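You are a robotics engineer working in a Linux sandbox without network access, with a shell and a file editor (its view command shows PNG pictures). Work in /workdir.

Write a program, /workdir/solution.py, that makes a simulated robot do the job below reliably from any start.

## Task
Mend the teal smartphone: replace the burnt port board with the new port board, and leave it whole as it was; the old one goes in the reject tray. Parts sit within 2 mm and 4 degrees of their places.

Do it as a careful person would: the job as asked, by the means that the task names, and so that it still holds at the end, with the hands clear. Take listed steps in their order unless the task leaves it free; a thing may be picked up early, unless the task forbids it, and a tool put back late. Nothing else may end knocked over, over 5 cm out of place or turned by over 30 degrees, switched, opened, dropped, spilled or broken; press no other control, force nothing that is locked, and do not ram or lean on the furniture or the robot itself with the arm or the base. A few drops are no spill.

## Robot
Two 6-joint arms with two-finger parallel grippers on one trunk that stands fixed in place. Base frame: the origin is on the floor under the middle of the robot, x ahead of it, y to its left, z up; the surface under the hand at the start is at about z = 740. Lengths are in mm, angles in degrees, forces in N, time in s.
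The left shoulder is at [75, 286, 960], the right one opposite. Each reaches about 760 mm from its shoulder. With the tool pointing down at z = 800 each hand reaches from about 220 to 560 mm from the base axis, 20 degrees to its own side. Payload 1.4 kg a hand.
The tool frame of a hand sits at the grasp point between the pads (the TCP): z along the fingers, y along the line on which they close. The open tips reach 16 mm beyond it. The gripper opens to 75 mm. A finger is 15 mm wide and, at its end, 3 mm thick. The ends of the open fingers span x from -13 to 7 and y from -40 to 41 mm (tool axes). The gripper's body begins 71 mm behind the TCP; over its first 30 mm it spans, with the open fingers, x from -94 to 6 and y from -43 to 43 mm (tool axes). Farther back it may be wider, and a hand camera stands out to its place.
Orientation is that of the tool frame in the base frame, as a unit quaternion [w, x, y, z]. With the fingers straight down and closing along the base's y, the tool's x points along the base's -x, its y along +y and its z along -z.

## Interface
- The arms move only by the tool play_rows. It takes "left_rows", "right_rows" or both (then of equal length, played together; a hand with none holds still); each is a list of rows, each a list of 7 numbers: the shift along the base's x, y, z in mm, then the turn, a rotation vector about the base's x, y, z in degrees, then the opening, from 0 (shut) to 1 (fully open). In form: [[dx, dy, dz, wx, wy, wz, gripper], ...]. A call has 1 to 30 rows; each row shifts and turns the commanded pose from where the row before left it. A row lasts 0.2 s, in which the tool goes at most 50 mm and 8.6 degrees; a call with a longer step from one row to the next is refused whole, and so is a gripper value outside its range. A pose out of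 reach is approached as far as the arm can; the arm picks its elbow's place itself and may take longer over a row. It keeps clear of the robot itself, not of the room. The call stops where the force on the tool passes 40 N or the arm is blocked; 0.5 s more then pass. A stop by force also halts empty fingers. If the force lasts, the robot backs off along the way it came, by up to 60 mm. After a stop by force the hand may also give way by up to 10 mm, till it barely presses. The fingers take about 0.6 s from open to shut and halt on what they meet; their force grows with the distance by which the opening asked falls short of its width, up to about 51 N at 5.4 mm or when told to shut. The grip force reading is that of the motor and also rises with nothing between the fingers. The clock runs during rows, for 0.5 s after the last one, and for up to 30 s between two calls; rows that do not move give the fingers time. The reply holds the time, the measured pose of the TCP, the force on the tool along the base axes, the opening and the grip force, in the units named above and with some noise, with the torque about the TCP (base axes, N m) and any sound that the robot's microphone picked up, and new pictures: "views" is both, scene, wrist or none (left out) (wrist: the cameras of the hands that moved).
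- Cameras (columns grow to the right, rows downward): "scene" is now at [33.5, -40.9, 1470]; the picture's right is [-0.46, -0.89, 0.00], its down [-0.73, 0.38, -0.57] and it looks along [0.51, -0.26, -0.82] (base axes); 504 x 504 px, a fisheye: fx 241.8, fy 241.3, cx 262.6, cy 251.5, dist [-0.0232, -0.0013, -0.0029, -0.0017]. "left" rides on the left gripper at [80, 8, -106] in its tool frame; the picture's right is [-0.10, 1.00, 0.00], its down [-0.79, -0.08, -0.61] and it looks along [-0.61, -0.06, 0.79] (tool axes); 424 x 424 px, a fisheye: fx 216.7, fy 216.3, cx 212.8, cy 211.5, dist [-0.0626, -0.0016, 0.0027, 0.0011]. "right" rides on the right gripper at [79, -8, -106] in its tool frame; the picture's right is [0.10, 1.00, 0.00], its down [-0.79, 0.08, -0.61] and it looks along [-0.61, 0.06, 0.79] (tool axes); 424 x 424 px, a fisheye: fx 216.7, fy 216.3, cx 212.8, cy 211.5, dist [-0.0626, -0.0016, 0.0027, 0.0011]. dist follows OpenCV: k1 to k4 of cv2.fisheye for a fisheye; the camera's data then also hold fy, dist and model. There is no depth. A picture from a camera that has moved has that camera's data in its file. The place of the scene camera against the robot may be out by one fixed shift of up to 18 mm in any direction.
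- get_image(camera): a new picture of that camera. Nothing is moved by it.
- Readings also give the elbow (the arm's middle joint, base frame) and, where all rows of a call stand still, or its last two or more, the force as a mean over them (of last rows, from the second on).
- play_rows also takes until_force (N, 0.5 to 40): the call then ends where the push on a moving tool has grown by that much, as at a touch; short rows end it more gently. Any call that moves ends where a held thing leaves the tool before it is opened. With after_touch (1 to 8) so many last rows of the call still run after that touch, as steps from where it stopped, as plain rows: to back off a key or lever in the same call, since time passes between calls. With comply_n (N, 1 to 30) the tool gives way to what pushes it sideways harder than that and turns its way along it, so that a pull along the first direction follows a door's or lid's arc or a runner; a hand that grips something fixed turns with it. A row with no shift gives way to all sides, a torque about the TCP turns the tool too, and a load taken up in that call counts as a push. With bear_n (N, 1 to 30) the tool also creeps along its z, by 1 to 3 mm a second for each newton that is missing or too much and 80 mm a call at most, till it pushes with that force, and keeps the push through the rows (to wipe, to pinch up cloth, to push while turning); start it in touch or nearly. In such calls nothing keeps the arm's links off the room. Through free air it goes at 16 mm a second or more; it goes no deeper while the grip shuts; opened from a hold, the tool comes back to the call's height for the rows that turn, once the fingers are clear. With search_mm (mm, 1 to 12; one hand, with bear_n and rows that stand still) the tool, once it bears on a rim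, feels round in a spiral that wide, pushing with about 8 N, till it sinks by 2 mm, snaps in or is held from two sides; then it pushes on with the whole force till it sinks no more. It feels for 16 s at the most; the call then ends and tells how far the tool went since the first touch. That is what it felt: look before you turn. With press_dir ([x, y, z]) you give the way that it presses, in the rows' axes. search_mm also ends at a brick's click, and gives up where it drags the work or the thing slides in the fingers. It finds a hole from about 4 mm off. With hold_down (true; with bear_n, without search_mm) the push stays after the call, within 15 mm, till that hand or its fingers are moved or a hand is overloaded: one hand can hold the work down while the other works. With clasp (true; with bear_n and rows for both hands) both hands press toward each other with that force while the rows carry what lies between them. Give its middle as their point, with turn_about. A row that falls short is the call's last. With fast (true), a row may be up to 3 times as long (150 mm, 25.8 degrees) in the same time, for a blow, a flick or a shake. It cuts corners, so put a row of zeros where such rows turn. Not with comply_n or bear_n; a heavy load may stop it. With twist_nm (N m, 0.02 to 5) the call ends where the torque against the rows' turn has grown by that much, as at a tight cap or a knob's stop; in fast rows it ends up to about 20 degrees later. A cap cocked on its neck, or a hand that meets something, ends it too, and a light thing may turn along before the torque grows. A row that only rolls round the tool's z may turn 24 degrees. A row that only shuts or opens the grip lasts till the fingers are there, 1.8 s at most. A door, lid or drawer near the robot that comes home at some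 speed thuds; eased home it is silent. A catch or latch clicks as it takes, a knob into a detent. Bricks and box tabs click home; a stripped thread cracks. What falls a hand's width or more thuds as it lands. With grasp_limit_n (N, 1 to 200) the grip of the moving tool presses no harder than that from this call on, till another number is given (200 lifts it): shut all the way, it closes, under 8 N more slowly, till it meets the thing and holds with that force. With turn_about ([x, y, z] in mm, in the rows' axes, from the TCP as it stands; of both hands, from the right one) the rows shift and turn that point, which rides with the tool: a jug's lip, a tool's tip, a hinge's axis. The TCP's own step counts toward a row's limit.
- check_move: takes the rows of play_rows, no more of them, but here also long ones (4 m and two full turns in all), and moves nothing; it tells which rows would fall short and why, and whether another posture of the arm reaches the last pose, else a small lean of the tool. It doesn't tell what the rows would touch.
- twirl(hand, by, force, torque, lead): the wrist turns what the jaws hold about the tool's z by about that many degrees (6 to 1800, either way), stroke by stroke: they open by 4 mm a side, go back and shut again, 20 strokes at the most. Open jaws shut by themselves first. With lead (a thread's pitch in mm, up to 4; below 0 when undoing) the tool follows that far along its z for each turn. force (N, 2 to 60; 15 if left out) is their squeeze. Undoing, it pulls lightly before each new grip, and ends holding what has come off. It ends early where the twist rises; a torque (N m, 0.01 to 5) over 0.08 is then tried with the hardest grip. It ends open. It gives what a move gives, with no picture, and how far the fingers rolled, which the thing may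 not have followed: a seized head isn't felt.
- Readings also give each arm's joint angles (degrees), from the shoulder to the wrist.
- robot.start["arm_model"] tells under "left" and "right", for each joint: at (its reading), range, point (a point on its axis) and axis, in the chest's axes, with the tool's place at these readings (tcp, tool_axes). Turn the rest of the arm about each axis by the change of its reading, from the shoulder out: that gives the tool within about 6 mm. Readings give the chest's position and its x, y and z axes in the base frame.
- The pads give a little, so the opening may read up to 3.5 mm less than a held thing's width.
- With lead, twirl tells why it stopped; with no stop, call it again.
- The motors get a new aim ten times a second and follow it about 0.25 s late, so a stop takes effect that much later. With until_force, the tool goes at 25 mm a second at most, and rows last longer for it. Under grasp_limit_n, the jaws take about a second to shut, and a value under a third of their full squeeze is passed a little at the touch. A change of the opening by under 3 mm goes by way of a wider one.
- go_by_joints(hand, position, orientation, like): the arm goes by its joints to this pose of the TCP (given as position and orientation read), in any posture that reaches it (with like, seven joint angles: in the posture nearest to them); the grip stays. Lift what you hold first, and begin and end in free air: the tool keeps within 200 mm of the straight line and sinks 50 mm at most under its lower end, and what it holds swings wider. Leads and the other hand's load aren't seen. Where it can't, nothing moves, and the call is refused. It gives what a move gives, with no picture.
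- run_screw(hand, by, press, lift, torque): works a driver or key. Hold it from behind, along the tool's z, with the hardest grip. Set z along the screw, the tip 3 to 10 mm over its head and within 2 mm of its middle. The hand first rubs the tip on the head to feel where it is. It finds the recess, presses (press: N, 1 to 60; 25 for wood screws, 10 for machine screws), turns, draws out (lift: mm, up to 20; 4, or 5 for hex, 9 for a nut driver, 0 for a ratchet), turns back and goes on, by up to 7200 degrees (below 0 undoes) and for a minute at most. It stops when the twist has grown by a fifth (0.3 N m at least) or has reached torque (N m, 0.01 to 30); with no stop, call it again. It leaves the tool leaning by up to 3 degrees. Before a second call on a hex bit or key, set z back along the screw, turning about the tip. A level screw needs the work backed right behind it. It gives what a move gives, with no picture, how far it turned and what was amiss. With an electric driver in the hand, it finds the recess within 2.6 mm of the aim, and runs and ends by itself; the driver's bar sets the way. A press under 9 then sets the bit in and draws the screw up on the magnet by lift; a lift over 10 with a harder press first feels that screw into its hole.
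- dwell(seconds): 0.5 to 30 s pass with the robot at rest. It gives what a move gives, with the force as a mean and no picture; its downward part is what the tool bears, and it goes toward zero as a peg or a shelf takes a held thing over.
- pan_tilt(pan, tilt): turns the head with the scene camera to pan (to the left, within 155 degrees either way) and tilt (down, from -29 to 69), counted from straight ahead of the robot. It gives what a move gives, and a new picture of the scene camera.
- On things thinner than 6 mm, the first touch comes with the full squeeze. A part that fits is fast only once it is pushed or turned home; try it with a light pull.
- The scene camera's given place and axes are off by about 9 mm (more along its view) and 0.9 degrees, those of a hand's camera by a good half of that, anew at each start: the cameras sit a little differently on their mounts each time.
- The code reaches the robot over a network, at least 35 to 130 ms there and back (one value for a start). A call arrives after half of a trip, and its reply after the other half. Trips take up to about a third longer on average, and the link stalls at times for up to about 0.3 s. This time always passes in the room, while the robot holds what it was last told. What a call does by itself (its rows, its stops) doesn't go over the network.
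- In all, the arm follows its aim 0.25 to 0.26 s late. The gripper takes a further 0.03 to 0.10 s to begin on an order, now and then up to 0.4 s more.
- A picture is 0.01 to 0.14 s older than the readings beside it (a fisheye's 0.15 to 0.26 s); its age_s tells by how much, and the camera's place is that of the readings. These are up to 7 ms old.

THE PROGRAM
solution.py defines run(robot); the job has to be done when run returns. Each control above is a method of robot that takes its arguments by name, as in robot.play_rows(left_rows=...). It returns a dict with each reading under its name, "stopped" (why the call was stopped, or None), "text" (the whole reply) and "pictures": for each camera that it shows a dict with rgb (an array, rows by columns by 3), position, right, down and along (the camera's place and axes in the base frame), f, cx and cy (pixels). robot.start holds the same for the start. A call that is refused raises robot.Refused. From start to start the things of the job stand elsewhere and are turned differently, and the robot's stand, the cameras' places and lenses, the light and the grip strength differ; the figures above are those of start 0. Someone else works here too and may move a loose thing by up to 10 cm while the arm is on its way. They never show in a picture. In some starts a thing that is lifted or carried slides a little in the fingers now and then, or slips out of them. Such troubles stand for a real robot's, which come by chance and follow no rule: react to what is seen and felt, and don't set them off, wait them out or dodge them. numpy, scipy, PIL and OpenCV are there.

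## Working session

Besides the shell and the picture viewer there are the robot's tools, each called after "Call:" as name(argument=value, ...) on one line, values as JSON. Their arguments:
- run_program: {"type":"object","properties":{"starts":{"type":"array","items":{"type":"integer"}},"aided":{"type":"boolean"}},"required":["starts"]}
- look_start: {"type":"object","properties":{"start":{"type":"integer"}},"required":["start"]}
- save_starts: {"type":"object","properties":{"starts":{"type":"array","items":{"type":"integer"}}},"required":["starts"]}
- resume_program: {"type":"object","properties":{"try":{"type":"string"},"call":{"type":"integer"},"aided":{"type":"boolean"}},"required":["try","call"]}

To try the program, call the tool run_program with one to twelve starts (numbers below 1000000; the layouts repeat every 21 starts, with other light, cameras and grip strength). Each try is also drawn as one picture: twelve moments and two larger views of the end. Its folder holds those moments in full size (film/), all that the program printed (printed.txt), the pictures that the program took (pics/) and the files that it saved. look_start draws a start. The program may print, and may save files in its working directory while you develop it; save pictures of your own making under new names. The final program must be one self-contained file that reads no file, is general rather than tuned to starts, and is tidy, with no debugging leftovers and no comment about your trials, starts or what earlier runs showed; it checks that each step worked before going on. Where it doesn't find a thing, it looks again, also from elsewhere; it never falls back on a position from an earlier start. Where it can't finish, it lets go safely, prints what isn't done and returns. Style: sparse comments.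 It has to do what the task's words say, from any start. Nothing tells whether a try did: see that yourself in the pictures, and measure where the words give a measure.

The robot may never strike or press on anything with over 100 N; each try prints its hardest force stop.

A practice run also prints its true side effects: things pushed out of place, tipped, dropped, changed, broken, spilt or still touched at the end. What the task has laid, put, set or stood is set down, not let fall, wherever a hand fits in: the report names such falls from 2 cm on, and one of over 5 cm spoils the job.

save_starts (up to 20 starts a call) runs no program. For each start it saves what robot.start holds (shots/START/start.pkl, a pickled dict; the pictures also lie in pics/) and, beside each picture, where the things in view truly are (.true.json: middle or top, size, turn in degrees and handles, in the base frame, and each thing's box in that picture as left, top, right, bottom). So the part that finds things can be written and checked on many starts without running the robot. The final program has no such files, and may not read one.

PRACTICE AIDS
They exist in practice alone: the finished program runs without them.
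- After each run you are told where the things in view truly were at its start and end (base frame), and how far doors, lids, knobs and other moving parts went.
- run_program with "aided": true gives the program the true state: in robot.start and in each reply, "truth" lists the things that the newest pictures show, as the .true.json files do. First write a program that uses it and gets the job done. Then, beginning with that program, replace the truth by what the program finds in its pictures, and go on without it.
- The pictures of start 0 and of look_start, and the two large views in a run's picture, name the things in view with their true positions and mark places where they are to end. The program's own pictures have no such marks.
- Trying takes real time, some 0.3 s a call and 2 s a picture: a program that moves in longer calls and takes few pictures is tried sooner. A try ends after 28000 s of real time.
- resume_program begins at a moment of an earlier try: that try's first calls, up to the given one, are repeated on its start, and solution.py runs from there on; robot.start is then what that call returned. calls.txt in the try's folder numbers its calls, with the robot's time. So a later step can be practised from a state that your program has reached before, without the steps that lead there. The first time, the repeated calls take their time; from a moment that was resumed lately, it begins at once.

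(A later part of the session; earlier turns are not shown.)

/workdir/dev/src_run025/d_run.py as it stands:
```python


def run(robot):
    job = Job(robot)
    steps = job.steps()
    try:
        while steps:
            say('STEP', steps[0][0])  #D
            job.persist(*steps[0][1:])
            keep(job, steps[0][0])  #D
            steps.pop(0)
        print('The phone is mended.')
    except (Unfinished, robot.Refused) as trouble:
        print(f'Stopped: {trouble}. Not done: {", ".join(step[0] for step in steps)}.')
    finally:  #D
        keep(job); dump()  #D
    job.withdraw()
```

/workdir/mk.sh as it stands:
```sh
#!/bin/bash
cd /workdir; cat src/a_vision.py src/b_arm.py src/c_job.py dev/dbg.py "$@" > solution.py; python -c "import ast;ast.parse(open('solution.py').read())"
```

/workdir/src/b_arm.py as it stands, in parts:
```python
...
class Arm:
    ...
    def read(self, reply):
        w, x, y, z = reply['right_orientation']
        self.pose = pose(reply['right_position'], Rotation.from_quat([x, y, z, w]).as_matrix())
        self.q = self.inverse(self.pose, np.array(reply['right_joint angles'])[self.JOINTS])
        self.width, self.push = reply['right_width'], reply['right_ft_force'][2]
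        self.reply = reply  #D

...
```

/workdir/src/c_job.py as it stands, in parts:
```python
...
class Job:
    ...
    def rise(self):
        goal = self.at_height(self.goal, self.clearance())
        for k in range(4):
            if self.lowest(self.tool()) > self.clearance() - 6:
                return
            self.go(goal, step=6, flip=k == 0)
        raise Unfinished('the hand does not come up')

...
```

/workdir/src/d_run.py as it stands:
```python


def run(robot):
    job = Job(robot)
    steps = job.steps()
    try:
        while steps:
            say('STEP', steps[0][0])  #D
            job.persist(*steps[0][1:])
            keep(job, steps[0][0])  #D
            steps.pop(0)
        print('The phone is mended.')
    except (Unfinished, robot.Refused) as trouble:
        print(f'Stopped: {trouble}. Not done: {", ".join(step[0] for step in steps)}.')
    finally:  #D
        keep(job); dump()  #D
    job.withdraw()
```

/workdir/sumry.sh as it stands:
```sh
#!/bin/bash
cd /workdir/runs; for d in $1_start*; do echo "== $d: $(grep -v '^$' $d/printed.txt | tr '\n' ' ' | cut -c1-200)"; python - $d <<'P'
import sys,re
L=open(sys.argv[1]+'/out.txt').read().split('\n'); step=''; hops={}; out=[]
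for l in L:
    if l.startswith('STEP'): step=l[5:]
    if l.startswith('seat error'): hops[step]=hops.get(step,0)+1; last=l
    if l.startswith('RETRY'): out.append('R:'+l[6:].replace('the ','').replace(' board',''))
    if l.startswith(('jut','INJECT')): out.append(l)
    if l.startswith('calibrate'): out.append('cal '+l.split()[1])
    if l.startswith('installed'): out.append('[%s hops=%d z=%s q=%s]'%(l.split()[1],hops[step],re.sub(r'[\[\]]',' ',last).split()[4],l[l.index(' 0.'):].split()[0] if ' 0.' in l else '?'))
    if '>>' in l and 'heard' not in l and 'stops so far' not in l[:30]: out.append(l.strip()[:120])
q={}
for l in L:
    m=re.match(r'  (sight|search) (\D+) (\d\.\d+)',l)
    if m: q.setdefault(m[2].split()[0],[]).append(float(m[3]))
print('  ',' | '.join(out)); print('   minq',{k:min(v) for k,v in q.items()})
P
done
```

```bash
cd /workdir && ./sumry.sh 026; tail -40 runs/026_start1/out.txt | cut -c1-170
```

```text
== 026_start1: Stopped: the hand does not come up. Not done: refit the back cover. 
   cal 0.9 | jut 4.7 | R:grip on new is at wrong depth | jut -2.1 | R:grip on new is at wrong depth | jut 1.9 | [new hops=7 z=2.9 q=0.75] | [speaker hops=5 z=-0.1 q=0.73]
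   minq {'phone': 0.67, 'back': 0.86, 'speaker': 0.96, 'reject': 0.93, 'new': 0.91}
== 026_start10: The phone is mended. 
   cal 0.82 | INJECT drop speaker set_aside [-0.7 63.  37.1] | R:speaker left fingers | INJECT drop burnt discard [ 23.5 188.4  39.8] | R:burnt left fingers | jut 1.2 | INJECT drop new install [-57.5 139.   40.9] | R:new left fingers | jut -0.2 | [new hops=5 z=0.2 q=0.87] | [speaker hops=1 z=0.4 q=0.93] | [back hops=1 z=-0.2 q=0.97]
   minq {'phone': 0.95, 'back': 0.83, 'speaker': 0.79, 'reject': 0.97, 'new': 0.84}
== 026_start15: The phone is mended. 
   cal 0.9 | jut 2.1 | [new hops=4 z=3. q=0.88] | [speaker hops=1 z=-1.1 q=0.78] | R:back cover is not where it was | [back hops=1 z=-0. q=0.93]
   minq {'phone': 0.73, 'back': 0.14, 'speaker': 0.96, 'reject': 0.95, 'new': 0.94}
== 026_start3: Stopped: the new board is out of reach. Not done: fit the new board, refit the speaker, refit the back cover. 
   cal 0.89
   minq {'phone': 0.94, 'back': 0.82, 'speaker': 1.0, 'reject': 0.97, 'new': 0.96}
== 026_start8: The phone is mended. 
   cal 0.92 | jut -0.0 | [new hops=5 z=0.5 q=0.8] | [speaker hops=2 z=0.3 q=0.73] | [back hops=1 z=0.2 q=0.96]
   minq {'phone': 0.88, 'back': 0.81, 'speaker': 0.97, 'reject': 0.97, 'new': 0.9}
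== 026_start9: The phone is mended. 
   cal 0.92 | INJECT drop burnt discard [ 23.4 146.9  45.2] | R:burnt left fingers | jut 0.3 | [new hops=6 z=1. q=0.85] | INJECT drop speaker install [-6.7 26.4 41. ] | R:speaker left fingers | [speaker hops=1 z=0.6 q=0.86] | INJECT move back holder (-30, -85, 10) | R:phone is not where it was | [back hops=2 z=-0.1 q=0.94]
   minq {'phone': 0.08, 'back': 0.81, 'speaker': 0.79, 'reject': 0.94, 'burnt': 0.53, 'new': 0.9}
installed speaker 0.73 [ 0.3 -0.5  0.1 -0.  -0.  -0.5]
KEEP refit the speaker 222.0
STEP refit the back cover
easiest 12.2 1.5
go [ 360. -316.   65.] [ 1.4  1.1  2.2 -0.4 -0.5 -0.2] -0.8 62.5 225.9
go [ 517. -324.   64.] [-2.3  1.6 -0.4  0.1  0.3  0.3] 0.1 62.5 230.7
look 45
  sight back cover 0.91 [-1.7 -2.8  3.3 -1.5  0.9 -0.3] [ 516.1 -320.7   -2.2]
go [ 516. -321.   53.] [1.5 1.7 0.1 0.2 0.  0.4] 1.8 62.5 232.4
go [ 516. -318.   42.] [ 0.8 -1.6  2.3  0.2 -0.2  0.2] 1.2 62.5 233.7
look 46
  sight back cover 0.88 [ 0.3  3.3 -0.8 -1.6  1.   0.4] [ 516.3 -317.3   -3.1]
go [ 516. -311.   33.] [ 0.2 -0.6  0.4  0.3 -0.1 -0.4] 1.2 62.5 235.2
go [ 516. -309.   27.] [ 0.2  0.8 -1.2  0.3 -0.1  0.1] 0.1 62.5 236.4
miss [ 0.2  0.8 -1.2]
crept [-0.8  0.6 -3.8]
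go [ 516. -309.   43.] [-2.9  1.  -4.8  0.3  0.3  0.1] -1.4 33.8 240.8
go [ 516. -309.   66.] [-2.7  0.8 -5.1  0.2  0.4  0.1] -1.8 33.8 242.3
KEEP back cover held 242.3
go [ 512. -113.   65.] [ 5.7  2.8  7.   1.  -0.6  0.1] 2.7 33.8 244.9
look 47
  held back cover 0.7 0.74 [-1.  -0.1  0.3 -0.6  0.   0.4]
  sight phone 1.0 [-0.9 -5.1  0.7 -1.5  0.8 -0. ] [ 509.7 -121.9    0.7]
go [ 511. -112.   40.] [-1.8 -3.4 14.5 -0.4 -0.5 -0.3] 7.1 33.8 248.2
look 48
  held back cover 0.83 0.85 [ 0.7  1.3  0.6  0.2 -0.1  0.3]
  sight phone 0.98 [ 0.9  1.4  1.6  0.2 -0.4  0.1] [ 511.5 -118.7    1.6]
seat error [-1.7 -3.6  8.6 -0.4 -0.2 -0. ]
   >> None ['heard: snap']
go [ 512. -109.   39.] [-0.1 -1.4  6.3 -0.2 -0.6  0. ] 3.9 33.8 252.1
look 49
  held back cover 0.83 0.84 [-0.5 -0.1 -1.3  0.  -0.   0.1]
  sight phone 0.96 [ 0.6  0.3  0.2 -0.1  0.2  0.1] [ 511.8 -118.6    0.2]
seat error [-0.1  0.2 -0.2 -0.2 -0.8  0.1]
go [ 512. -109.   82.] [ -3.   -3.4 -10.   -0.9   0.7  -0. ] 0.3 61.8 256.0
go [ 512. -109.   82.] [-4.9 -3.5 -9.7 -1.5  2.  -0.1] -0.3 61.8 256.9
go [ 512. -109.   82.] [-0.5  0.4 -5.9  0.3 -0.2 -0.1] -1.9 61.8 257.9
go [ 512. -109.   82.] [ 1.5  1.2 -0.4  0.3 -0.5 -0.1] -0.4 61.8 258.9
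KEEP end 258.9
go [ 466. -129.  126.] [-5.8 -5.3  3.5  0.7 -0.8 -0.1] -2.8 61.8 261.4
```

```bash
cd /workdir && python - <<'P'
def sub(path, a, b):
    s=open(path).read(); assert s.count(a)==1, (path, a, s.count(a)); open(path,'w').write(s.replace(a,b))
C='src/c_job.py'
sub(C,"        for k in range(4):\n            if self.lowest","        for k in range(9):\n            if self.lowest")
P
./mk.sh src/d_run.py && echo ok
```

```text
ok
```

Call:
run_program(starts=[37,38,39,40,43,44,45,46,47,48,49,50])

```text
start 37: the program ran to its end; ended at 315 s after 205 calls; force stops 0; side effects: none; picture: runs/027_start37/film.png
truly, at the start (base frame, mm): new port board middle [435.0, 0.0, 759.0], turned -90.0 degrees; back cover middle [505.0, -165.0, 782.0], turned -90.0 degrees; scrap top [540.0, 40.0, 752.0], turned -90.0 degrees; phone holder middle [505.0, -165.0, 761.0], turned -90.0 degrees; blue job board middle [485.0, -165.0, 772.0], turned -90.0 degrees; reject tray middle [540.0, 40.0, 759.0], turned -90.0 degrees; folded blue t-shirt middle [401.0, 349.0, 769.0], turned -179.0 degrees; folded blue t-shirt middle [405.0, 343.0, 749.0], turned 179.0 degrees; phone repair leaflet middle [748.0, -42.0, 873.0], turned -98.0 degrees
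truly, at the end (base frame, mm): new port board middle [505.0, -101.0, 769.0], turned -90.0 degrees; speaker box middle [413.0, -304.0, 750.0], turned -103.0 degrees; back cover middle [497.0, -360.0, 762.0], turned -90.0 degrees; burnt port board middle [554.0, 48.0, 754.0], turned -32.0 degrees; scrap top [540.0, 40.0, 752.0], turned -90.0 degrees; phone holder middle [505.0, -165.0, 761.0], turned -90.0 degrees; blue job board middle [485.0, -165.0, 772.0], turned -90.0 degrees; reject tray middle [540.0, 40.0, 759.0], turned -90.0 degrees; folded blue t-shirt middle [401.0, 349.0, 769.0], turned -179.0 degrees; folded blue t-shirt middle [405.0, 343.0, 749.0], turned 179.0 degrees; phone repair leaflet middle [748.0, -42.0, 873.0], turned -98.0 degrees
Stopped: the new board does not go in. Not done: fit the new board, refit the speaker, refit the back cover.

start 38: the program ran to its end; ended at 179 s after 128 calls; force stops 0; side effects: none; picture: runs/027_start38/film.png
truly, at the start (base frame, mm): new port board middle [385.0, -50.0, 759.0], turned -90.0 degrees; back cover middle [455.0, -215.0, 782.0], turned -90.0 degrees; scrap top [490.0, -10.0, 752.0], turned -90.0 degrees; phone holder middle [455.0, -215.0, 761.0], turned -90.0 degrees; blue job board middle [435.0, -215.0, 772.0], turned -90.0 degrees; reject tray middle [490.0, -10.0, 759.0], turned -90.0 degrees; folded blue t-shirt middle [351.0, 299.0, 769.0], turned -179.0 degrees; folded blue t-shirt middle [355.0, 293.0, 749.0], turned 179.0 degrees; phone repair leaflet middle [722.0, -162.0, 873.0], turned -89.0 degrees
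truly, at the end (base frame, mm): new port board middle [455.0, -151.0, 769.0], turned -90.0 degrees; back cover middle [455.0, -215.0, 782.0], turned -90.0 degrees; burnt port board middle [496.0, -12.0, 754.0], turned -35.0 degrees; scrap top [490.0, -10.0, 752.0], turned -90.0 degrees; phone holder middle [455.0, -215.0, 761.0], turned -90.0 degrees; blue job board middle [435.0, -215.0, 772.0], turned -90.0 degrees; folded blue t-shirt middle [351.0, 299.0, 769.0], turned -179.0 degrees; reject tray middle [490.0, -10.0, 759.0], turned -90.0 degrees; folded blue t-shirt middle [355.0, 293.0, 749.0], turned 179.0 degrees; phone repair leaflet middle [722.0, -162.0, 873.0], turned -89.0 degrees; red t-shirt middle [650.0, 350.0, 788.0], its own corners (two of the hem, then the upper outer ends) [[764.0, 300.0, 746.0], [644.0, 307.0, 746.0], [665.0, 258.0, 746.0], [747.0, 387.0, 777.0]], the middle of its top edge [702.0, 364.0, 824.0], 12% lying open
The phone is mended.

start 39: the program ran to its end; ended at 211 s after 144 calls; force stops 0; side effects: none; picture: runs/027_start39/film.png
truly, at the start (base frame, mm): new port board middle [435.0, 50.0, 759.0], turned -90.0 degrees; back cover middle [505.0, -115.0, 782.0], turned -90.0 degrees; scrap top [540.0, 90.0, 752.0], turned -90.0 degrees; reject tray middle [540.0, 90.0, 759.0], turned -90.0 degrees; blue job board middle [485.0, -115.0, 772.0], turned -90.0 degrees; phone holder middle [505.0, -115.0, 761.0], turned -90.0 degrees; folded blue t-shirt middle [401.0, 399.0, 769.0], turned -179.0 degrees; folded blue t-shirt middle [405.0, 393.0, 749.0], turned 179.0 degrees
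truly, at the end (base frame, mm): new port board middle [505.0, -52.0, 769.0], turned -90.0 degrees; back cover middle [505.0, -115.0, 782.0], turned -90.0 degrees; burnt port board middle [558.0, 94.0, 754.0], turned -33.0 degrees; scrap top [540.0, 90.0, 752.0], turned -90.0 degrees; phone holder middle [505.0, -115.0, 761.0], turned -90.0 degrees; blue job board middle [485.0, -115.0, 772.0], turned -90.0 degrees; reject tray middle [540.0, 90.0, 759.0], turned -90.0 degrees; folded blue t-shirt middle [401.0, 399.0, 769.0], turned -179.0 degrees; folded blue t-shirt middle [405.0, 393.0, 749.0], turned 179.0 degrees; phone repair leaflet middle [782.0, -35.0, 873.0], turned -107.0 degrees; blue t-shirt middle [612.0, -545.0, 796.0], its own corners (two of the hem, then the upper outer ends) [[549.0, -605.0, 745.0], [597.0, -598.0, 745.0], [731.0, -550.0, 745.0], [612.0, -640.0, 745.0]], the middle of its top edge [679.0, -540.0, 815.0], 11% lying open
The phone is mended.

start 40: the program ran to its end; ended at 195 s after 134 calls; force stops 0; side effects: none; picture: runs/027_start40/film.png
truly, at the start (base frame, mm): new port board middle [335.0, 0.0, 759.0], turned -90.0 degrees; back cover middle [405.0, -165.0, 782.0], turned -90.0 degrees; scrap top [440.0, 40.0, 752.0], turned -90.0 degrees; phone holder middle [405.0, -165.0, 761.0], turned -90.0 degrees; blue job board middle [385.0, -165.0, 772.0], turned -90.0 degrees; reject tray middle [440.0, 40.0, 759.0], turned -90.0 degrees; folded blue t-shirt middle [301.0, 349.0, 769.0], turned -179.0 degrees; folded blue t-shirt middle [305.0, 343.0, 749.0], turned 179.0 degrees; phone repair leaflet middle [705.0, -130.0, 873.0], turned -82.0 degrees; blue t-shirt middle [512.0, -595.0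, 796.0], its own corners (two of the hem, then the upper outer ends) [[449.0, -655.0, 745.0], [497.0, -648.0, 745.0], [631.0, -600.0, 745.0], [512.0, -690.0, 745.0]], the middle of its top edge [579.0, -590.0, 815.0], 11% lying open
truly, at the end (base frame, mm): new port board middle [405.0, -101.0, 769.0], turned -90.0 degrees; back cover middle [405.0, -165.0, 782.0], turned -90.0 degrees; burnt port board middle [446.0, 36.0, 754.0], turned -31.0 degrees; scrap top [440.0, 40.0, 752.0], turned -90.0 degrees; phone holder middle [405.0, -165.0, 761.0], turned -90.0 degrees; blue job board middle [385.0, -165.0, 772.0], turned -90.0 degrees; folded blue t-shirt middle [301.0, 349.0, 769.0], turned -179.0 degrees; folded blue t-shirt middle [305.0, 343.0, 749.0], turned 179.0 degrees; reject tray middle [440.0, 40.0, 759.0], turned -90.0 degrees; phone repair leaflet middle [705.0, -130.0, 873.0], turned -82.0 degrees; red t-shirt middle [600.0, 399.0, 788.0], its own corners (two of the hem, then the upper outer ends) [[714.0, 350.0, 746.0], [594.0, 356.0, 746.0], [616.0, 307.0, 746.0], [697.0, 437.0, 777.0]], the middle of its top edge [652.0, 414.0, 824.0], 12% lying open; wash tub middle [602.0, 408.0, 762.0], turned 90.0 degrees
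The phone is mended.

start 43: the program ran to its end; ended at 232 s after 157 calls; force stops 0; side effects: none; picture: runs/027_start43/film.png
truly, at the start (base frame, mm): new port board middle [435.0, 50.0, 759.0], turned -90.0 degrees; back cover middle [505.0, -115.0, 782.0], turned -90.0 degrees; scrap top [540.0, 90.0, 752.0], turned -90.0 degrees; blue job board middle [485.0, -115.0, 772.0], turned -90.0 degrees; phone holder middle [505.0, -115.0, 761.0], turned -90.0 degrees; reject tray middle [540.0, 90.0, 759.0], turned -90.0 degrees; folded blue t-shirt middle [401.0, 399.0, 769.0], turned -179.0 degrees; folded blue t-shirt middle [405.0, 393.0, 749.0], turned 179.0 degrees
truly, at the end (base frame, mm): new port board middle [505.0, -51.0, 769.0], turned -90.0 degrees; back cover middle [505.0, -115.0, 782.0], turned -90.0 degrees; burnt port board middle [561.0, 101.0, 754.0], turned -24.0 degrees; scrap top [540.0, 90.0, 752.0], turned -90.0 degrees; phone holder middle [505.0, -115.0, 761.0], turned -90.0 degrees; blue job board middle [485.0, -115.0, 772.0], turned -90.0 degrees; reject tray middle [540.0, 90.0, 759.0], turned -90.0 degrees; folded blue t-shirt middle [401.0, 399.0, 769.0], turned -179.0 degrees; folded blue t-shirt middle [405.0, 393.0, 749.0], turned 179.0 degrees; phone repair leaflet middle [797.0, -31.0, 873.0], turned -105.0 degrees; blue t-shirt middle [612.0, -545.0, 796.0], its own corners (two of the hem, then the upper outer ends) [[549.0, -605.0, 745.0], [597.0, -598.0, 745.0], [731.0, -550.0, 745.0], [612.0, -640.0, 745.0]], the middle of its top edge [679.0, -540.0, 815.0], 11% lying open
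The phone is mended.

start 44: the program ran to its end; ended at 214 s after 139 calls; force stops 0; side effects: none; picture: runs/027_start44/film.png
truly, at the start (base frame, mm): new port board middle [385.0, 100.0, 759.0], turned -90.0 degrees; back cover middle [455.0, -65.0, 782.0], turned -90.0 degrees; scrap top [490.0, 140.0, 752.0], turned -90.0 degrees; phone holder middle [455.0, -65.0, 761.0], turned -90.0 degrees; blue job board middle [435.0, -65.0, 772.0], turned -90.0 degrees; reject tray middle [490.0, 140.0, 759.0], turned -90.0 degrees; folded blue t-shirt middle [351.0, 449.0, 769.0], turned -179.0 degrees; folded blue t-shirt middle [355.0, 443.0, 749.0], turned 179.0 degrees; phone repair leaflet middle [710.0, -15.0, 873.0], turned -82.0 degrees
truly, at the end (base frame, mm): new port board middle [422.0, 99.0, 750.0], turned -90.0 degrees; speaker box middle [370.0, -211.0, 750.0], turned -91.0 degrees; back cover middle [458.0, -264.0, 762.0], turned -90.0 degrees; burnt port board middle [506.0, 152.0, 754.0], turned -31.0 degrees; scrap top [487.0, 136.0, 752.0], turned -90.0 degrees; phone holder middle [455.0, -65.0, 761.0], turned -90.0 degrees; blue job board middle [435.0, -65.0, 772.0], turned -90.0 degrees; folded blue t-shirt middle [351.0, 449.0, 769.0], turned -179.0 degrees; folded blue t-shirt middle [355.0, 443.0, 749.0], turned 179.0 degrees; blue t-shirt middle [562.0, -495.0, 796.0], its own corners (two of the hem, then the upper outer ends) [[499.0, -554.0, 745.0], [547.0, -548.0, 745.0], [681.0, -499.0, 745.0], [563.0, -589.0, 745.0]], the middle of its top edge [629.0, -490.0, 815.0], 11% lying open; wash tub middle [571.0, -495.0, 762.0], turned 90.0 degrees; reject tray middle [487.0, 136.0, 759.0],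 turned -90.0 degrees; phone repair leaflet middle [710.0, -15.0, 873.0], turned -82.0 degrees
Stopped: the new board is not to be seen. Not done: fit the new board, refit the speaker, refit the back cover.

start 45: the program ran to its end; ended at 190 s after 136 calls; force stops 0; side effects: none; picture: runs/027_start45/film.png
truly, at the start (base frame, mm): new port board middle [385.0, 50.0, 759.0], turned -90.0 degrees; back cover middle [455.0, -115.0, 782.0], turned -90.0 degrees; scrap top [490.0, 90.0, 752.0], turned -90.0 degrees; phone holder middle [455.0, -115.0, 761.0], turned -90.0 degrees; blue job board middle [435.0, -115.0, 772.0], turned -90.0 degrees; reject tray middle [490.0, 90.0, 759.0], turned -90.0 degrees; folded blue t-shirt middle [351.0, 399.0, 769.0], turned -179.0 degrees; phone repair leaflet middle [718.0, -31.0, 873.0], turned -78.0 degrees; folded blue t-shirt middle [355.0, 393.0, 749.0], turned 179.0 degrees
truly, at the end (base frame, mm): new port board middle [455.0, -51.0, 769.0], turned -90.0 degrees; back cover middle [455.0, -115.0, 782.0], turned -90.0 degrees; burnt port board middle [504.0, 97.0, 754.0], turned -33.0 degrees; scrap top [490.0, 90.0, 752.0], turned -90.0 degrees; phone holder middle [455.0, -115.0, 761.0], turned -90.0 degrees; blue job board middle [435.0, -115.0, 772.0], turned -90.0 degrees; folded blue t-shirt middle [351.0, 399.0, 769.0], turned -179.0 degrees; reject tray middle [490.0, 90.0, 759.0], turned -90.0 degrees; folded blue t-shirt middle [355.0, 393.0, 749.0], turned 179.0 degrees; phone repair leaflet middle [718.0, -31.0, 873.0], turned -78.0 degrees; blue t-shirt middle [562.0, -545.0, 796.0], its own corners (two of the hem, then the upper outer ends) [[499.0,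 -604.0, 745.0], [547.0, -598.0, 745.0], [681.0, -549.0, 745.0], [563.0, -639.0, 745.0]], the middle of its top edge [629.0, -540.0, 815.0], 11% lying open
The phone is mended.

start 46: the program ran to its end; ended at 196 s after 136 calls; force stops 0; side effects: none; picture: runs/027_start46/film.png
truly, at the start (base frame, mm): new port board middle [385.0, 100.0, 759.0], turned -90.0 degrees; back cover middle [455.0, -65.0, 782.0], turned -90.0 degrees; scrap top [490.0, 140.0, 752.0], turned -90.0 degrees; phone holder middle [455.0, -65.0, 761.0], turned -90.0 degrees; blue job board middle [435.0, -65.0, 772.0], turned -90.0 degrees; reject tray middle [490.0, 140.0, 759.0], turned -90.0 degrees; folded blue t-shirt middle [351.0, 449.0, 769.0], turned -179.0 degrees; folded blue t-shirt middle [355.0, 443.0, 749.0], turned 179.0 degrees; phone repair leaflet middle [723.0, 60.0, 873.0], turned -105.0 degrees
truly, at the end (base frame, mm): new port board middle [455.0, -1.0, 769.0], turned -91.0 degrees; back cover middle [455.0, -65.0, 782.0], turned -90.0 degrees; burnt port board middle [505.0, 151.0, 754.0], turned -34.0 degrees; scrap top [490.0, 140.0, 752.0], turned -90.0 degrees; phone holder middle [455.0, -65.0, 761.0], turned -90.0 degrees; blue job board middle [435.0, -65.0, 772.0], turned -90.0 degrees; reject tray middle [490.0, 140.0, 759.0], turned -90.0 degrees; folded blue t-shirt middle [351.0, 449.0, 769.0], turned -179.0 degrees; folded blue t-shirt middle [355.0, 443.0, 749.0], turned 179.0 degrees; phone repair leaflet middle [723.0, 60.0, 873.0], turned -105.0 degrees; blue t-shirt middle [562.0, -495.0, 796.0], its own corners (two of the hem, then the upper outer ends) [[499.0, -554.0, 745.0], [547.0, -548.0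, 745.0], [681.0, -499.0, 745.0], [563.0, -589.0, 745.0]], the middle of its top edge [629.0, -490.0, 815.0], 11% lying open
The phone is mended.

start 47: the program ran to its end; ended at 194 s after 135 calls; force stops 0; side effects: none; picture: runs/027_start47/film.png
truly, at the start (base frame, mm): new port board middle [335.0, 50.0, 759.0], turned -90.0 degrees; back cover middle [405.0, -115.0, 782.0], turned -90.0 degrees; scrap top [440.0, 90.0, 752.0], turned -90.0 degrees; reject tray middle [440.0, 90.0, 759.0], turned -90.0 degrees; phone holder middle [405.0, -115.0, 761.0], turned -90.0 degrees; blue job board middle [385.0, -115.0, 772.0], turned -90.0 degrees; folded blue t-shirt middle [301.0, 399.0, 769.0], turned -179.0 degrees; folded blue t-shirt middle [305.0, 393.0, 749.0], turned 179.0 degrees; phone repair leaflet middle [691.0, -18.0, 873.0], turned -90.0 degrees
truly, at the end (base frame, mm): new port board middle [405.0, -51.0, 769.0], turned -90.0 degrees; back cover middle [405.0, -115.0, 782.0], turned -90.0 degrees; burnt port board middle [450.0, 93.0, 754.0], turned -34.0 degrees; scrap top [440.0, 90.0, 752.0], turned -90.0 degrees; phone holder middle [405.0, -115.0, 761.0], turned -90.0 degrees; blue job board middle [385.0, -115.0, 772.0], turned -90.0 degrees; folded blue t-shirt middle [301.0, 399.0, 769.0], turned -179.0 degrees; reject tray middle [440.0, 90.0, 759.0], turned -90.0 degrees; folded blue t-shirt middle [305.0, 393.0, 749.0], turned 179.0 degrees; phone repair leaflet middle [691.0, -18.0, 873.0], turned -90.0 degrees; red t-shirt middle [600.0, 449.0, 788.0], its own corners (two of the hem, then the upper outer ends) [[714.0, 400.0, 746.0], [594.0, 406.0, 746.0], [616.0, 357.0, 746.0], [697.0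, 487.0, 777.0]], the middle of its top edge [652.0, 464.0, 824.0], 12% lying open; wash tub middle [602.0, 458.0, 762.0], turned 90.0 degrees; blue t-shirt middle [512.0, -545.0, 796.0], its own corners (two of the hem, then the upper outer ends) [[449.0, -605.0, 745.0], [497.0, -598.0, 745.0], [631.0, -550.0, 745.0], [512.0, -640.0, 745.0]], the middle of its top edge [579.0, -540.0, 815.0], 11% lying open
The phone is mended.

start 48: the program ran to its end; ended at 222 s after 150 calls; force stops 0; side effects: none; picture: runs/027_start48/film.png
truly, at the start (base frame, mm): new port board middle [435.0, 50.0, 759.0], turned -90.0 degrees; back cover middle [505.0, -115.0, 782.0], turned -90.0 degrees; scrap top [540.0, 90.0, 752.0], turned -90.0 degrees; blue job board middle [485.0, -115.0, 772.0], turned -90.0 degrees; phone holder middle [505.0, -115.0, 761.0], turned -90.0 degrees; reject tray middle [540.0, 90.0, 759.0], turned -90.0 degrees; folded blue t-shirt middle [401.0, 399.0, 769.0], turned -179.0 degrees
truly, at the end (base frame, mm): new port board middle [505.0, -51.0, 769.0], turned -90.0 degrees; back cover middle [505.0, -115.0, 782.0], turned -90.0 degrees; burnt port board middle [554.0, 96.0, 754.0], turned -36.0 degrees; scrap top [540.0, 90.0, 752.0], turned -90.0 degrees; phone holder middle [505.0, -115.0, 761.0], turned -90.0 degrees; blue job board middle [485.0, -115.0, 772.0], turned -90.0 degrees; reject tray middle [540.0, 90.0, 759.0], turned -90.0 degrees; phone repair leaflet middle [724.0, -41.0, 873.0], turned -89.0 degrees; folded blue t-shirt middle [401.0, 399.0, 769.0], turned -179.0 degrees; folded blue t-shirt middle [405.0, 393.0, 749.0], turned 179.0 degrees; blue t-shirt middle [612.0, -545.0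, 796.0], its own corners (two of the hem, then the upper outer ends) [[549.0, -605.0, 745.0], [597.0, -598.0, 745.0], [731.0, -550.0, 745.0], [612.0, -640.0, 745.0]], the middle of its top edge [679.0, -540.0, 815.0], 11% lying open
The phone is mended.

start 49: the program ran to its end; ended at 180 s after 131 calls; force stops 0; side effects: none; picture: runs/027_start49/film.png
truly, at the start (base frame, mm): new port board middle [385.0, 0.0, 759.0], turned -90.0 degrees; back cover middle [455.0, -165.0, 782.0], turned -90.0 degrees; scrap top [476.0, 20.0, 752.0], turned -104.0 degrees; phone holder middle [455.0, -165.0, 761.0], turned -90.0 degrees; blue job board middle [435.0, -165.0, 772.0], turned -90.0 degrees; reject tray middle [476.0, 20.0, 759.0], turned -104.0 degrees; folded blue t-shirt middle [351.0, 349.0, 769.0], turned -179.0 degrees; folded blue t-shirt middle [355.0, 343.0, 749.0], turned 179.0 degrees
truly, at the end (base frame, mm): new port board middle [455.0, -102.0, 769.0], turned -90.0 degrees; back cover middle [455.0, -165.0, 782.0], turned -90.0 degrees; burnt port board middle [489.0, 23.0, 754.0], turned -35.0 degrees; scrap top [476.0, 20.0, 752.0], turned -104.0 degrees; phone holder middle [455.0, -165.0, 761.0], turned -90.0 degrees; blue job board middle [435.0, -165.0, 772.0], turned -90.0 degrees; reject tray middle [476.0, 20.0, 759.0], turned -104.0 degrees; folded blue t-shirt middle [351.0, 349.0, 769.0], turned -179.0 degrees; folded blue t-shirt middle [355.0, 343.0, 749.0], turned 179.0 degrees; phone repair leaflet middle [710.0, -45.0, 873.0], turned -102.0 degrees; red t-shirt middle [650.0, 399.0, 788.0], its own corners (two of the hem, then the upper outer ends) [[764.0, 350.0, 746.0], [644.0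, 356.0, 746.0], [666.0, 307.0, 746.0], [747.0, 437.0, 777.0]], the middle of its top edge [702.0, 414.0, 824.0], 12% lying open
The phone is mended.

start 50: the program ran to its end; ended at 190 s after 131 calls; force stops 0; side effects: none; picture: runs/027_start50/film.png
truly, at the start (base frame, mm): new port board middle [385.0, -50.0, 759.0], turned -90.0 degrees; back cover middle [455.0, -215.0, 782.0], turned -90.0 degrees; scrap top [490.0, -10.0, 752.0], turned -90.0 degrees; phone holder middle [455.0, -215.0, 761.0], turned -90.0 degrees; blue job board middle [435.0, -215.0, 772.0], turned -90.0 degrees; reject tray middle [490.0, -10.0, 759.0], turned -90.0 degrees; folded blue t-shirt middle [351.0, 299.0, 769.0], turned -179.0 degrees; folded blue t-shirt middle [355.0, 293.0, 749.0], turned 179.0 degrees
truly, at the end (base frame, mm): new port board middle [455.0, -151.0, 769.0], turned -90.0 degrees; back cover middle [455.0, -215.0, 782.0], turned -90.0 degrees; burnt port board middle [495.0, -15.0, 754.0], turned -47.0 degrees; scrap top [493.0, -8.0, 752.0], turned -90.0 degrees; phone holder middle [455.0, -215.0, 761.0], turned -90.0 degrees; blue job board middle [435.0, -215.0, 772.0], turned -90.0 degrees; folded blue t-shirt middle [351.0, 299.0, 769.0], turned -179.0 degrees; reject tray middle [493.0, -8.0, 759.0], turned -90.0 degrees; folded blue t-shirt middle [355.0, 293.0, 749.0], turned 179.0 degrees; phone repair leaflet middle [743.0, -120.0, 873.0], turned -100.0 degrees; red t-shirt middle [650.0, 349.0, 788.0], its own corners (two of the hem, then the upper outer ends) [[764.0, 300.0, 746.0], [644.0, 306.0, 746.0], [666.0, 257.0, 746.0], [747.0, 387.0, 777.0]], the middle of its top edge [702.0, 364.0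, 824.0], 12% lying open
The phone is mended.
```

```bash
cd /workdir; ./sumry.sh 027; sed -n '/STEP fit the new/,$p' runs/027_start44/out.txt | cut -c1-150 | head -70
```

```text
== 027_start37: Stopped: the new board does not go in. Not done: fit the new board, refit the speaker, refit the back cover. 
   cal 0.91 | jut 2.3
   minq {'phone': 0.95, 'back': 0.86, 'speaker': 0.99, 'reject': 1.0, 'new': 0.92}
== 027_start38: The phone is mended. 
   cal 0.9 | jut 2.2 | [new hops=2 z=0.2 q=0.79] | [speaker hops=1 z=-0.2 q=0.92] | [back hops=1 z=0.1 q=0.92]
   minq {'phone': 0.94, 'back': 0.81, 'speaker': 0.93, 'reject': 0.96, 'new': 0.92}
== 027_start39: The phone is mended. 
   cal 0.91 | jut -0.6 | [new hops=6 z=-0.1 q=0.8] | R:speaker is not where it was | [speaker hops=2 z=-1. q=0.82] | [back hops=1 z=1. q=0.96]
   minq {'phone': 0.91, 'back': 0.84, 'speaker': 0.2, 'reject': 0.96, 'new': 0.93}
== 027_start40: The phone is mended. 
   cal 0.92 | jut 0.2 | [new hops=5 z=1.7 q=0.8] | [speaker hops=1 z=0.3 q=0.89] | [back hops=1 z=0.1 q=0.95]
   minq {'phone': 0.95, 'back': 0.84, 'speaker': 0.96, 'reject': 0.94, 'new': 0.91}
== 027_start43: The phone is mended. 
   cal 0.88 | jut 1.0 | [new hops=7 z=0.9 q=0.7] | [speaker hops=5 z=1.1 q=0.85] | [back hops=2 z=0. q=0.9] | >> None ['right hand out of reach, approached as far as the arm can: row 1 (row 1: joint 4 at its end (1 is at the shoul
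   minq {'phone': 0.82, 'back': 0.83, 'speaker': 0.92, 'reject': 0.88, 'new': 0.9}
== 027_start44: Stopped: the new board is not to be seen. Not done: fit the new board, refit the speaker, refit the back cover. 
   cal 0.92 | R:something is in way of burnt | R:fingers missed new | R:fingers are not round new | R:fingers are not round new | R:new is not where it was
   minq {'phone': 0.91, 'back': 0.81, 'speaker': 0.96, 'reject': 0.9, 'new': 0.27}
== 027_start45: The phone is mended. 
   cal 0.91 | jut 0.9 | [new hops=4 z=0.5 q=0.85] | [speaker hops=2 z=-0.5 q=0.9] | [back hops=1 z=0.5 q=0.88]
   minq {'phone': 0.94, 'back': 0.81, 'speaker': 0.99, 'reject': 0.95, 'new': 0.91}
== 027_start46: The phone is mended. 
   cal 0.88 | R:something is in way of burnt | jut 1.6 | [new hops=2 z=2.1 q=0.79] | [speaker hops=1 z=0.4 q=0.92] | [back hops=1 z=0.1 q=0.92]
   minq {'phone': 0.89, 'back': 0.79, 'speaker': 0.98, 'reject': 0.95, 'new': 0.92}
== 027_start47: The phone is mended. 
   cal 0.9 | jut 1.6 | [new hops=4 z=3.8 q=0.78] | [speaker hops=2 z=0.7 q=0.92] | [back hops=1 z=0.2 q=0.97]
   minq {'phone': 0.95, 'back': 0.87, 'speaker': 1.0, 'reject': 0.97, 'new': 0.91}
== 027_start48: The phone is mended. 
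   cal 0.9 | R:something is in way of burnt | jut 1.1 | [new hops=5 z=1.4 q=0.77] | [speaker hops=2 z=-0.6 q=0.87] | [back hops=1 z=1.4 q=0.9]
   minq {'phone': 0.93, 'back': 0.78, 'speaker': 0.98, 'reject': 0.94, 'new': 0.93}
== 027_start49: The phone is mended. 
   cal 0.91 | jut 1.5 | [new hops=3 z=2.2 q=0.86] | [speaker hops=1 z=0.2 q=0.86] | [back hops=1 z=0.1 q=0.9]
   minq {'phone': 0.94, 'back': 0.86, 'speaker': 0.99, 'reject': 0.95, 'new': 0.91}
== 027_start50: The phone is mended. 
   cal 0.94 | jut 1.2 | [new hops=3 z=0.6 q=0.78] | [speaker hops=1 z=0.1 q=0.86] | [back hops=1 z=0. q=0.88]
   minq {'phone': 0.92, 'back': 0.83, 'speaker': 0.95, 'reject': 0.95, 'new': 0.94}
STEP fit the new board
easiest 45.0 45.0
go [428.  77. 102.] [-1.5  2.9  1.1 -0.1 -0.4 -0.3] -0.7 56.3 111.5
look 18
  search new board 0.92 [386.5 101.1   7.4] 1.8
easiest 16.7 16
go [397.  91.  65.] [-2.5  1.6  1.9  0.5  0.1 -0.1] -0.4 60.5 113.4
look 19
  sight new board 0.93 [-2.2  0.7  1.  -2.1  0.9 -0.4] [384.3 101.8   8.4]
go [391.  95.  51.] [ 2.7  1.9  3.6  0.5 -0.2 -0.1] 1.1 60.5 115.0
go [388.  98.  40.] [-1.1 -0.7 -2.2  0.3  0.1 -0. ] 0.5 60.5 116.4
look 20
  sight new board 0.91 [-0.3 -0.9  2.  -2.9  0.7  0.6] [384.  100.9  10.4]
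go [386.  99.  34.] [-0.8 -1.8 -2.  -0.3  0.3 -0.5] 0.9 60.5 117.6
go [384. 100.  28.] [-0.9 -2.  -1.2 -0.6  0.6 -0.2] 0.7 60.5 118.8
miss [-1.  -1.9 -1.2]
crept [ 4.8  2.6 10.1]
RETRY the fingers missed the new board
easiest 35.0 35.0
go [384. 100.  56.] [ 0.6  0.5 -1.1 -0.2  0.1  0.1] -1.1 59.8 126.8
go [378.  94. 102.] [ 2.4  2.1  1.4 -0.1 -0.4  0.2] 0.5 59.8 128.1
look 21
  search new board 0.79 [425.1  98.8   0.7] -2.9
easiest 23.1 22
go [435.  87.  58.] [-1.3 -2.4  1.2 -0.2 -0.2  0. ] 0.7 59.8 133.2
look 22
  sight new board 0.73 [-0.9  1.2 -1.9 -0.2  0.2  0.1] [424.2 100.   -1.1]
go [431.  91.  41.] [-1.   0.2  0.1 -0.1 -0.1  0.1] 1.9 59.8 135.0
go [428.  94.  30.] [ 1.4 -1.   9.6 -0.  -0.1 -0.3] 4.1 59.8 136.4
look 23
  sight new board 0.74 [-2.6  2.   0.4 -0.5 -0.   0.4] [421.6 102.   -0.7]
go [423.  98.  23.] [ 5.6 -4.1 16.2 -0.5 -0.7 -1.1] 6.2 59.8 137.9
go [423.  98.  23.] [ 5.7 -3.9 16.2 -0.5 -0.8 -0.9] 6.6 59.8 138.9
go [421.  99.  17.] [ 7.1 -4.4 21.9 -0.6 -1.  -1. ] 7.5 59.8 140.0
go [421.  99.  14.] [ 7.1 -4.  24.7 -0.6 -1.3 -1.2] 8.5 59.8 141.0
miss [ 7.3 -3.7 21.7]
RETRY the fingers are not round the new board
easiest 23.0 22
go [421.  99.  56.] [ 0.1 -1.6 -3.5 -0.7  0.3 -0.3] -1.8 59.8 143.6
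go [432.  90.  57.] [-3.5  1.2 -2.8 -0.5  0.5 -0.1] -0.4 59.8 144.7
look 24
  sight new board 0.75 [ 3.2 -2.6  1.   0.7  0.5 -0.6] [424.8  99.4   0.3]
go [431.  91.  43.] [ 0.8  1.9  4.1  0.2 -0.1  0.1] 1.8 59.8 146.4
go [428.  93.  32.] [ 3.2  1.6  4.4  0.8 -0.6  0.2] 2.1 59.8 147.8
look 25
  sight new board 0.7 [-1.7  1.  -0.3 -0.3 -0.5 -0.4] [423.1 100.4   0.1]
go [424.  96.  24.] [ 4.5  2.5  5.4  1.1 -0.8  0. ] 2.4 59.8 149.2
go [424.  96.  24.] [ 3.5  3.1  4.5  0.9 -0.9 -0. ] 3.0 59.8 150.2
go [423.  98.  18.] [ 4.7  1.9 10.   0.8 -0.8  0. ] 5.6 59.8 151.3
go [423.  98.  15.] [ 4.6  1.8 13.1  0.8 -0.8  0. ] 7.4 59.8 152.3
miss [ 4.5  2.  10.1]
RETRY the fingers are not round the new board
easiest 22.9 22
go [423.  98.  56.] [ -3.7  -6.  -12.1  -1.5   1.6  -0.2] -2.4 59.8 154.7
go [423.  98.  56.] [-1.2 -1.1 -1.9 -0.4  0.3 -0. ] 0.4 59.8 155.6
go [433.  88.  58.] [-5.   1.3 -4.1 -0.6  0.2  0. ] 0.7 59.8 156.8
look 26
  sight new board 0.64 [ 0.2 -1.2 -0.3  0.4 -0.8  3.7] [423.3  99.1  -0.3]
go [430.  90.  42.] [ 0.4  1.1  1.8 -0.1 -0.1  0.2] 1.6 59.8 158.5
go [427.  93.  31.] [ 2.  -0.6  0.   0.1 -0.2  0.3] 1.8 59.8 159.9
look 27
  sight new board 0.62 [-2.6  2.6  0.2  0.3  0.9  1.5] [420.7 101.7  -0.1]
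RETRY the new board is not where it was
easiest 42.7 40.0
go [427.  93.  56.] [-0.1 -0.3 -2.8 -0.  -0.1  0.4] -1.8 59.8 161.8
go [415.  96. 102.] [-0.3 -0.6  1.8  0.2 -0.  -0.3] -1.8 59.8 163.9
look 28
  search new board 0.64 [421.1  98.4   3.5] 0.0
easiest 25.0 25.0
go [418.  20. 102.] [ 2.5 -0.2 -0.9  0.1 -0.6 -0.3] 0.3 59.8 169.5
```

```bash
cd /workdir && sed -n '/STEP fit the new/,$p' runs/027_start37/out.txt | cut -c1-150 | head -75; grep 'seat error' runs/027_start37/out.txt | cut -c11- | tr '\n' ' '; cat dev/show.py
```

```text
STEP fit the new board
easiest 35.0 35.0
go [479.   3. 102.] [-0.9  1.2  2.2 -0.3 -0.   0.2] 0.0 56.4 101.8
look 17
  search new board 0.96 [433.7   4.   11.3] -0.5
easiest 1.0 0
go [443.  -7.  67.] [-1.8  0.6  1.8  0.1  0.1 -0.1] 0.1 60.5 104.1
look 18
  sight new board 0.92 [-2.   0.5 -3.2 -1.2  0.9 -0.8] [431.6   4.4   8.2]
go [437.  -2.  49.] [ 1.   1.2  1.   0.1 -0.1 -0.1] 1.7 60.5 106.0
go [435.   1.  38.] [ 0.8  0.8  0.7  0.2 -0.2 -0.2] 1.1 60.5 107.5
look 19
  sight new board 0.92 [ 0.3  0.4  0.8 -1.4 -0.1  0.1] [431.9   4.9   8.9]
go [433.   3.  31.] [-0.   0.   0.5  0.2 -0.2 -0.3] 1.8 60.5 108.9
go [432.   5.  25.] [ 0.3  0.2  0.3  0.3 -0.3 -0.3] 2.1 60.5 110.0
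miss [0.3 0.2 0.3]
crept [ 0.5 -0.6 -1.2]
look 20
  held new board 0.88 0.96 [-0.1 -0.6  1.  -0.1 -0.1  0.1]
jut 2.3
go [432.   5.  41.] [-1.4 -2.4 -4.8 -0.4  0.4 -0. ] -2.2 45.6 115.2
go [432.   5.  55.] [-0.9 -2.2 -4.4 -0.3  0.3 -0. ] -2.3 45.6 116.6
KEEP new board held 116.6
go [ 505. -105.   54.] [ 0.5  0.1  2.8 -0.1 -0.1  0. ] -0.3 45.6 118.8
look 21
  held new board 0.89 0.93 [ 0.1 -0.9  1.1 -0.  -0.1  0.1]
  sight phone 1.0 [ 0.7 -1.8  1.1  0.2 -0.1 -0.3] [ 501.7 -165.4    1.1]
go [ 504. -101.   28.] [-0.   0.2  8.5 -0.1  0.  -0.1] 4.4 45.6 122.2
look 22
  held new board 0.83 0.81 [ 0.1 -0.8  1.4  0.  -0.1  0.1]
  sight phone 1.0 [-0.5  3.2 -0.8  0.1 -0.1  0.4] [ 501.1 -162.3   -0.8]
seat error [ 1.1 -3.8  7.1 -0.1 -0.  -0.4]
go [502. -95.  27.] [ 1.9  1.2 11.1  0.  -0.5 -0. ] 6.6 45.6 126.0
look 23
  held new board 0.9 0.9 [ 0.   0.  -0.2 -0.  -0.   0. ]
  sight phone 0.99 [ 0.1  0.2  0.4 -0.1  0.2 -0. ] [ 501.1 -162.2    0.4]
seat error [ 1.1  3.4  7.1  0.1 -0.8  0. ]
go [502. -97.  27.] [ 1.7  2.3 10.2  0.  -0.4  0.1] 5.9 45.6 129.8
look 24
  held new board 0.91 0.93 [-0.   0.1 -0.1 -0.  -0.   0. ]
  sight phone 0.98 [-0.1 -0.3 -0.3  0.  -0.  -0. ] [ 501.1 -162.4   -0.3]
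seat error [ 0.4  3.   6.8 -0.  -0.3  0.2]
go [502. -99.  27.] [ 1.8  2.5 10.4  0.1 -0.4  0.2] 5.3 45.6 133.6
look 25
  held new board 0.93 0.94 [ 0. -0.  0. -0. -0.  0.]
  sight phone 0.99 [-0.1  0.   0.1 -0.   0.   0. ] [ 501.1 -162.4    0.1]
seat error [ 0.3  1.   6.9  0.1 -0.5  0.2]
go [501. -99.  27.] [ 1.6  2.7 10.4  0.1 -0.5  0.5] 5.3 45.6 137.4
look 26
  held new board 0.89 0.89 [ 0.  -0.1  0.1 -0.  -0.  -0. ]
  sight phone 0.99 [ 0.1 -0.2  0.   0.  -0.2 -0. ] [ 501.2 -162.6    0. ]
seat error [-0.1  0.8  6.9  0.1 -0.3  0.5]
go [ 501. -100.   27.] [ 1.9  2.1  7.8  0.1 -0.4  0.4] 5.0 45.6 141.2
look 27
  held new board 0.84 0.81 [ 0.  -0.1  0.4  0.1  0.  -0. ]
  sight phone 0.99 [ 0.   0.2  0.2 -0.1  0.   0. ] [ 501.1 -162.4    0.2]
seat error [ 0.2 -0.7  4.5  0.3 -0.4  0.4]
go [ 501. -100.   18.] [ 1.8  1.9 16.5  0.2 -0.4  0.4] 7.8 45.6 143.0
look 28
  held new board 0.81 0.82 [ 0.  -0.1  0.1  0.  -0.   0. ]
  sight phone 0.99 [-0.   0.1 -0.5  0.   0.  -0. ] [ 501.1 -162.2   -0.5]
seat error [ 0.2 -0.8  4.6  0.3 -0.4  0.4]
go [501. -99.  27.] [ 2.8  2.5 11.3  0.2 -0.4  0.3] 6.6 45.6 147.2
look 29
  held new board 0.91 0.91 [-0.   0.2 -0.5 -0.   0.  -0. ]
  sight phone 0.98 [-0.1  0.   0.5 -0.1  0.1 -0. ] [ 501.  -162.3    0.5]
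seat error [ 1.   0.6  6.9  0.2 -0.4  0.3]
go [ 501. -100.   27.] [ 2.1  1.6  7.8  0.  -0.6  0.3] 4.4 45.6 151.0
look 30
  held new board 0.81 0.81 [ 0.  -0.1  0.3  0.  -0.   0. ]
  sight phone 0.99 [-0.1 -0.3  0.2  0.1 -0.1 -0. ] [ 501.  -162.5    0.2]
seat error [-0.2 -0.6  4.4  0.  -0.5  0.3]
go [ 501. -100.   18.] [ 2.1  2.1 16.1  0.  -0.5  0.3] 7.1 45.6 152.8
look 31
  held new board 0.82 0.82 [-0.  -0.   0.1  0.   0.  -0. ]
 [ 1.1 -3.8  7.1 -0.1 -0.  -0.4]  [ 1.1  3.4  7.1  0.1 -0.8  0. ]  [ 0.4  3.   6.8 -0.  -0.3  0.2]  [ 0.3  1.   6.9  0.1 -0.5  0.2]  [-0.1  0.8  6.9  0.1 -0.3  0.5]  [ 0.2 -0.7  4.5  0.3 -0.4  0.4]  [ 0.2 -0.8  4.6  0.3 -0.4  0.4]  [ 1.   0.6  6.9  0.2 -0.4  0.3]  [-0.2 -0.6  4.4  0.  -0.5  0.3]  [-0.2 -0.7  4.5  0.1 -0.5  0.3]  [-0.2 -0.6  4.5 -0.1 -0.6  0.2]  [-0.2 -0.6  4.5 -0.1 -0.6  0.3]  [-0.4  0.5  6.7  0.  -0.4  0.4]  [-1.7  0.1  6.7 -0.2 -0.2  0.3]  [ 1.3  0.3  6.9  0.2 -0.2  0.5]  [ 0.2 -0.5  4.4 -0.  -0.1  0.2]  [ 0.2 -0.5  4.3  0.  -0.1  0.2]  [-0.1 -0.7  4.5 -0.2 -0.1  0. ]  [-0.  -0.7  4.5 -0.2 -0.1  0. ]  [ 1.1  1.2  6.7  0.1 -0.6  0.3]  [ 1.   1.6  6.6  0.1 -0.1  0.2]  [ 0.3 -0.6  4.4  0.3 -0.3  0.5]  [ 0.3 -0.5  4.3  0.3 -0.3  0.5]  [ 0.3 -0.5  4.3  0.2 -0.3  0.3]  [ 0.3 -0.5  4.3  0.1 -0.5  0.2]  [ 0.4 -0.4  4.3  0.  -0.3  0.5]  [ 0.4 -0.4  4.4 -0.1 -0.4  0.5]  [ 0.5  0.8  6.7 -0.  -0.4  0.3]  [-2.1 -0.4  6.9 -0.   0.2  0.9]  [ 1.5  1.2  6.7  0.2 -0.6  0.5]  [ 0.1 -0.4  4.4  0.   0.   0.6]  [ 0.  -0.3  4.2 -0.  -0.2  0.6]  [ 0.2 -0.4  4.3  0.1 -0.4  0.5]  [ 0.3 -0.4  4.2  0.1 -0.4  0.5]  [-0.2 -0.3  4.3  0.1 -0.4  0.8]  [-0.3 -0.4  4.4  0.1 -0.6  0.8]  [ 0.5  1.   6.5  0.1 -0.3  0.8]  [ 0.3  1.1  6.5  0.2 -0.4  0.6]  [ 0.1 -0.5  4.6  0.1 -0.   0.8]  [ 0.  -0.4  4.4  0.1 -0.1  0.7]  [-0.4 -0.3  4.4 -0.  -0.5  0.7]  [-0.3 -0.3  4.4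  0.  -0.5  0.7]  [ 0.2 -0.2  4.4 -0.   0.   0.8]  [ 0.4 -0.4  4.4 -0.2 -0.2  0.7]  [-1.7 -1.5  7.1 -0.3  0.2  0.5]  [ 1.1  0.9  6.5 -0.  -0.3  0.5]  [ 1.4  0.4  6.9 -1.1 -0.   0.6]  [ 0.1  0.2  7.3  0.1 -0.3  0.6]  [ 0.3  0.8  7.3  0.2 -0.5  0.6]  [ 0.1  0.6  7.1  0.3 -0.1  0.8]  [-0.3 -0.6  4.6  0.2 -0.3  0.7]  [-0.2 -0.5  4.4  0.2 -0.2  0.7]  [-0.1 -0.6  4.6  0.2 -0.2  0.8]  [-0.1 -0.7  4.6  0.2 -0.2  0.7]  [ 0.5 -0.6  4.5  0.1  0.   0.7]  [ 0.5 -0.6  4.6  0.  -0.   0.7]  [ 0.2 -0.7  4.6 -0.1 -0.2  0.3]  [ 0.2 -0.8  4.6 -0.1 -0.2  0.3] exec(open('/workdir/dev/n.py').read())
# show.py run idx... [c]  : overlays of the logged fits
K={'phone':None,'back cover':CO,'speaker':SP,'new board':NB,'burnt board':OB,'reject tray':TR}
L=[r for t,r in load(sys.argv[1]) if t=='pic']; crop='c' in sys.argv
ims=[]
for i in [int(a) for a in sys.argv[2:] if a.lstrip('-').isdigit()]:
    r=L[i]; v=mk(r); s=5 if crop else 2; im=None; txt=str(i)
    im=cv2.resize(gam(v.rgb,0.75),None,fx=s,fy=s,interpolation=cv2.INTER_CUBIC)
    if 'n' not in sys.argv:
      for n in r['notes']:
        if n[0] in('held','sight'):
            th=K[n[1]] or HO; draw(v,n[2],th.edges(inv(n[2])[:3,3]),s,im=im,col=(255,0,255) if n[0]=='sight' else (255,255,0)); txt+=f' {n[1][:5]} {n[3]:.2f}'
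    if crop:
        c=v.pixel(apply(r['X'],[0,0,16])); im=im[int((c[1]-60)*s):int((c[1]+45)*s),int((c[0]-65)*s):int((c[0]+65)*s)]
    im=fitw(np.ascontiguousarray(im[::-1,::-1]),520); cv2.putText(im,txt,(5,15),0,0.5,(255,255,0),1); ims.append(im)
save(grid(ims,min(3,len(ims))))
```

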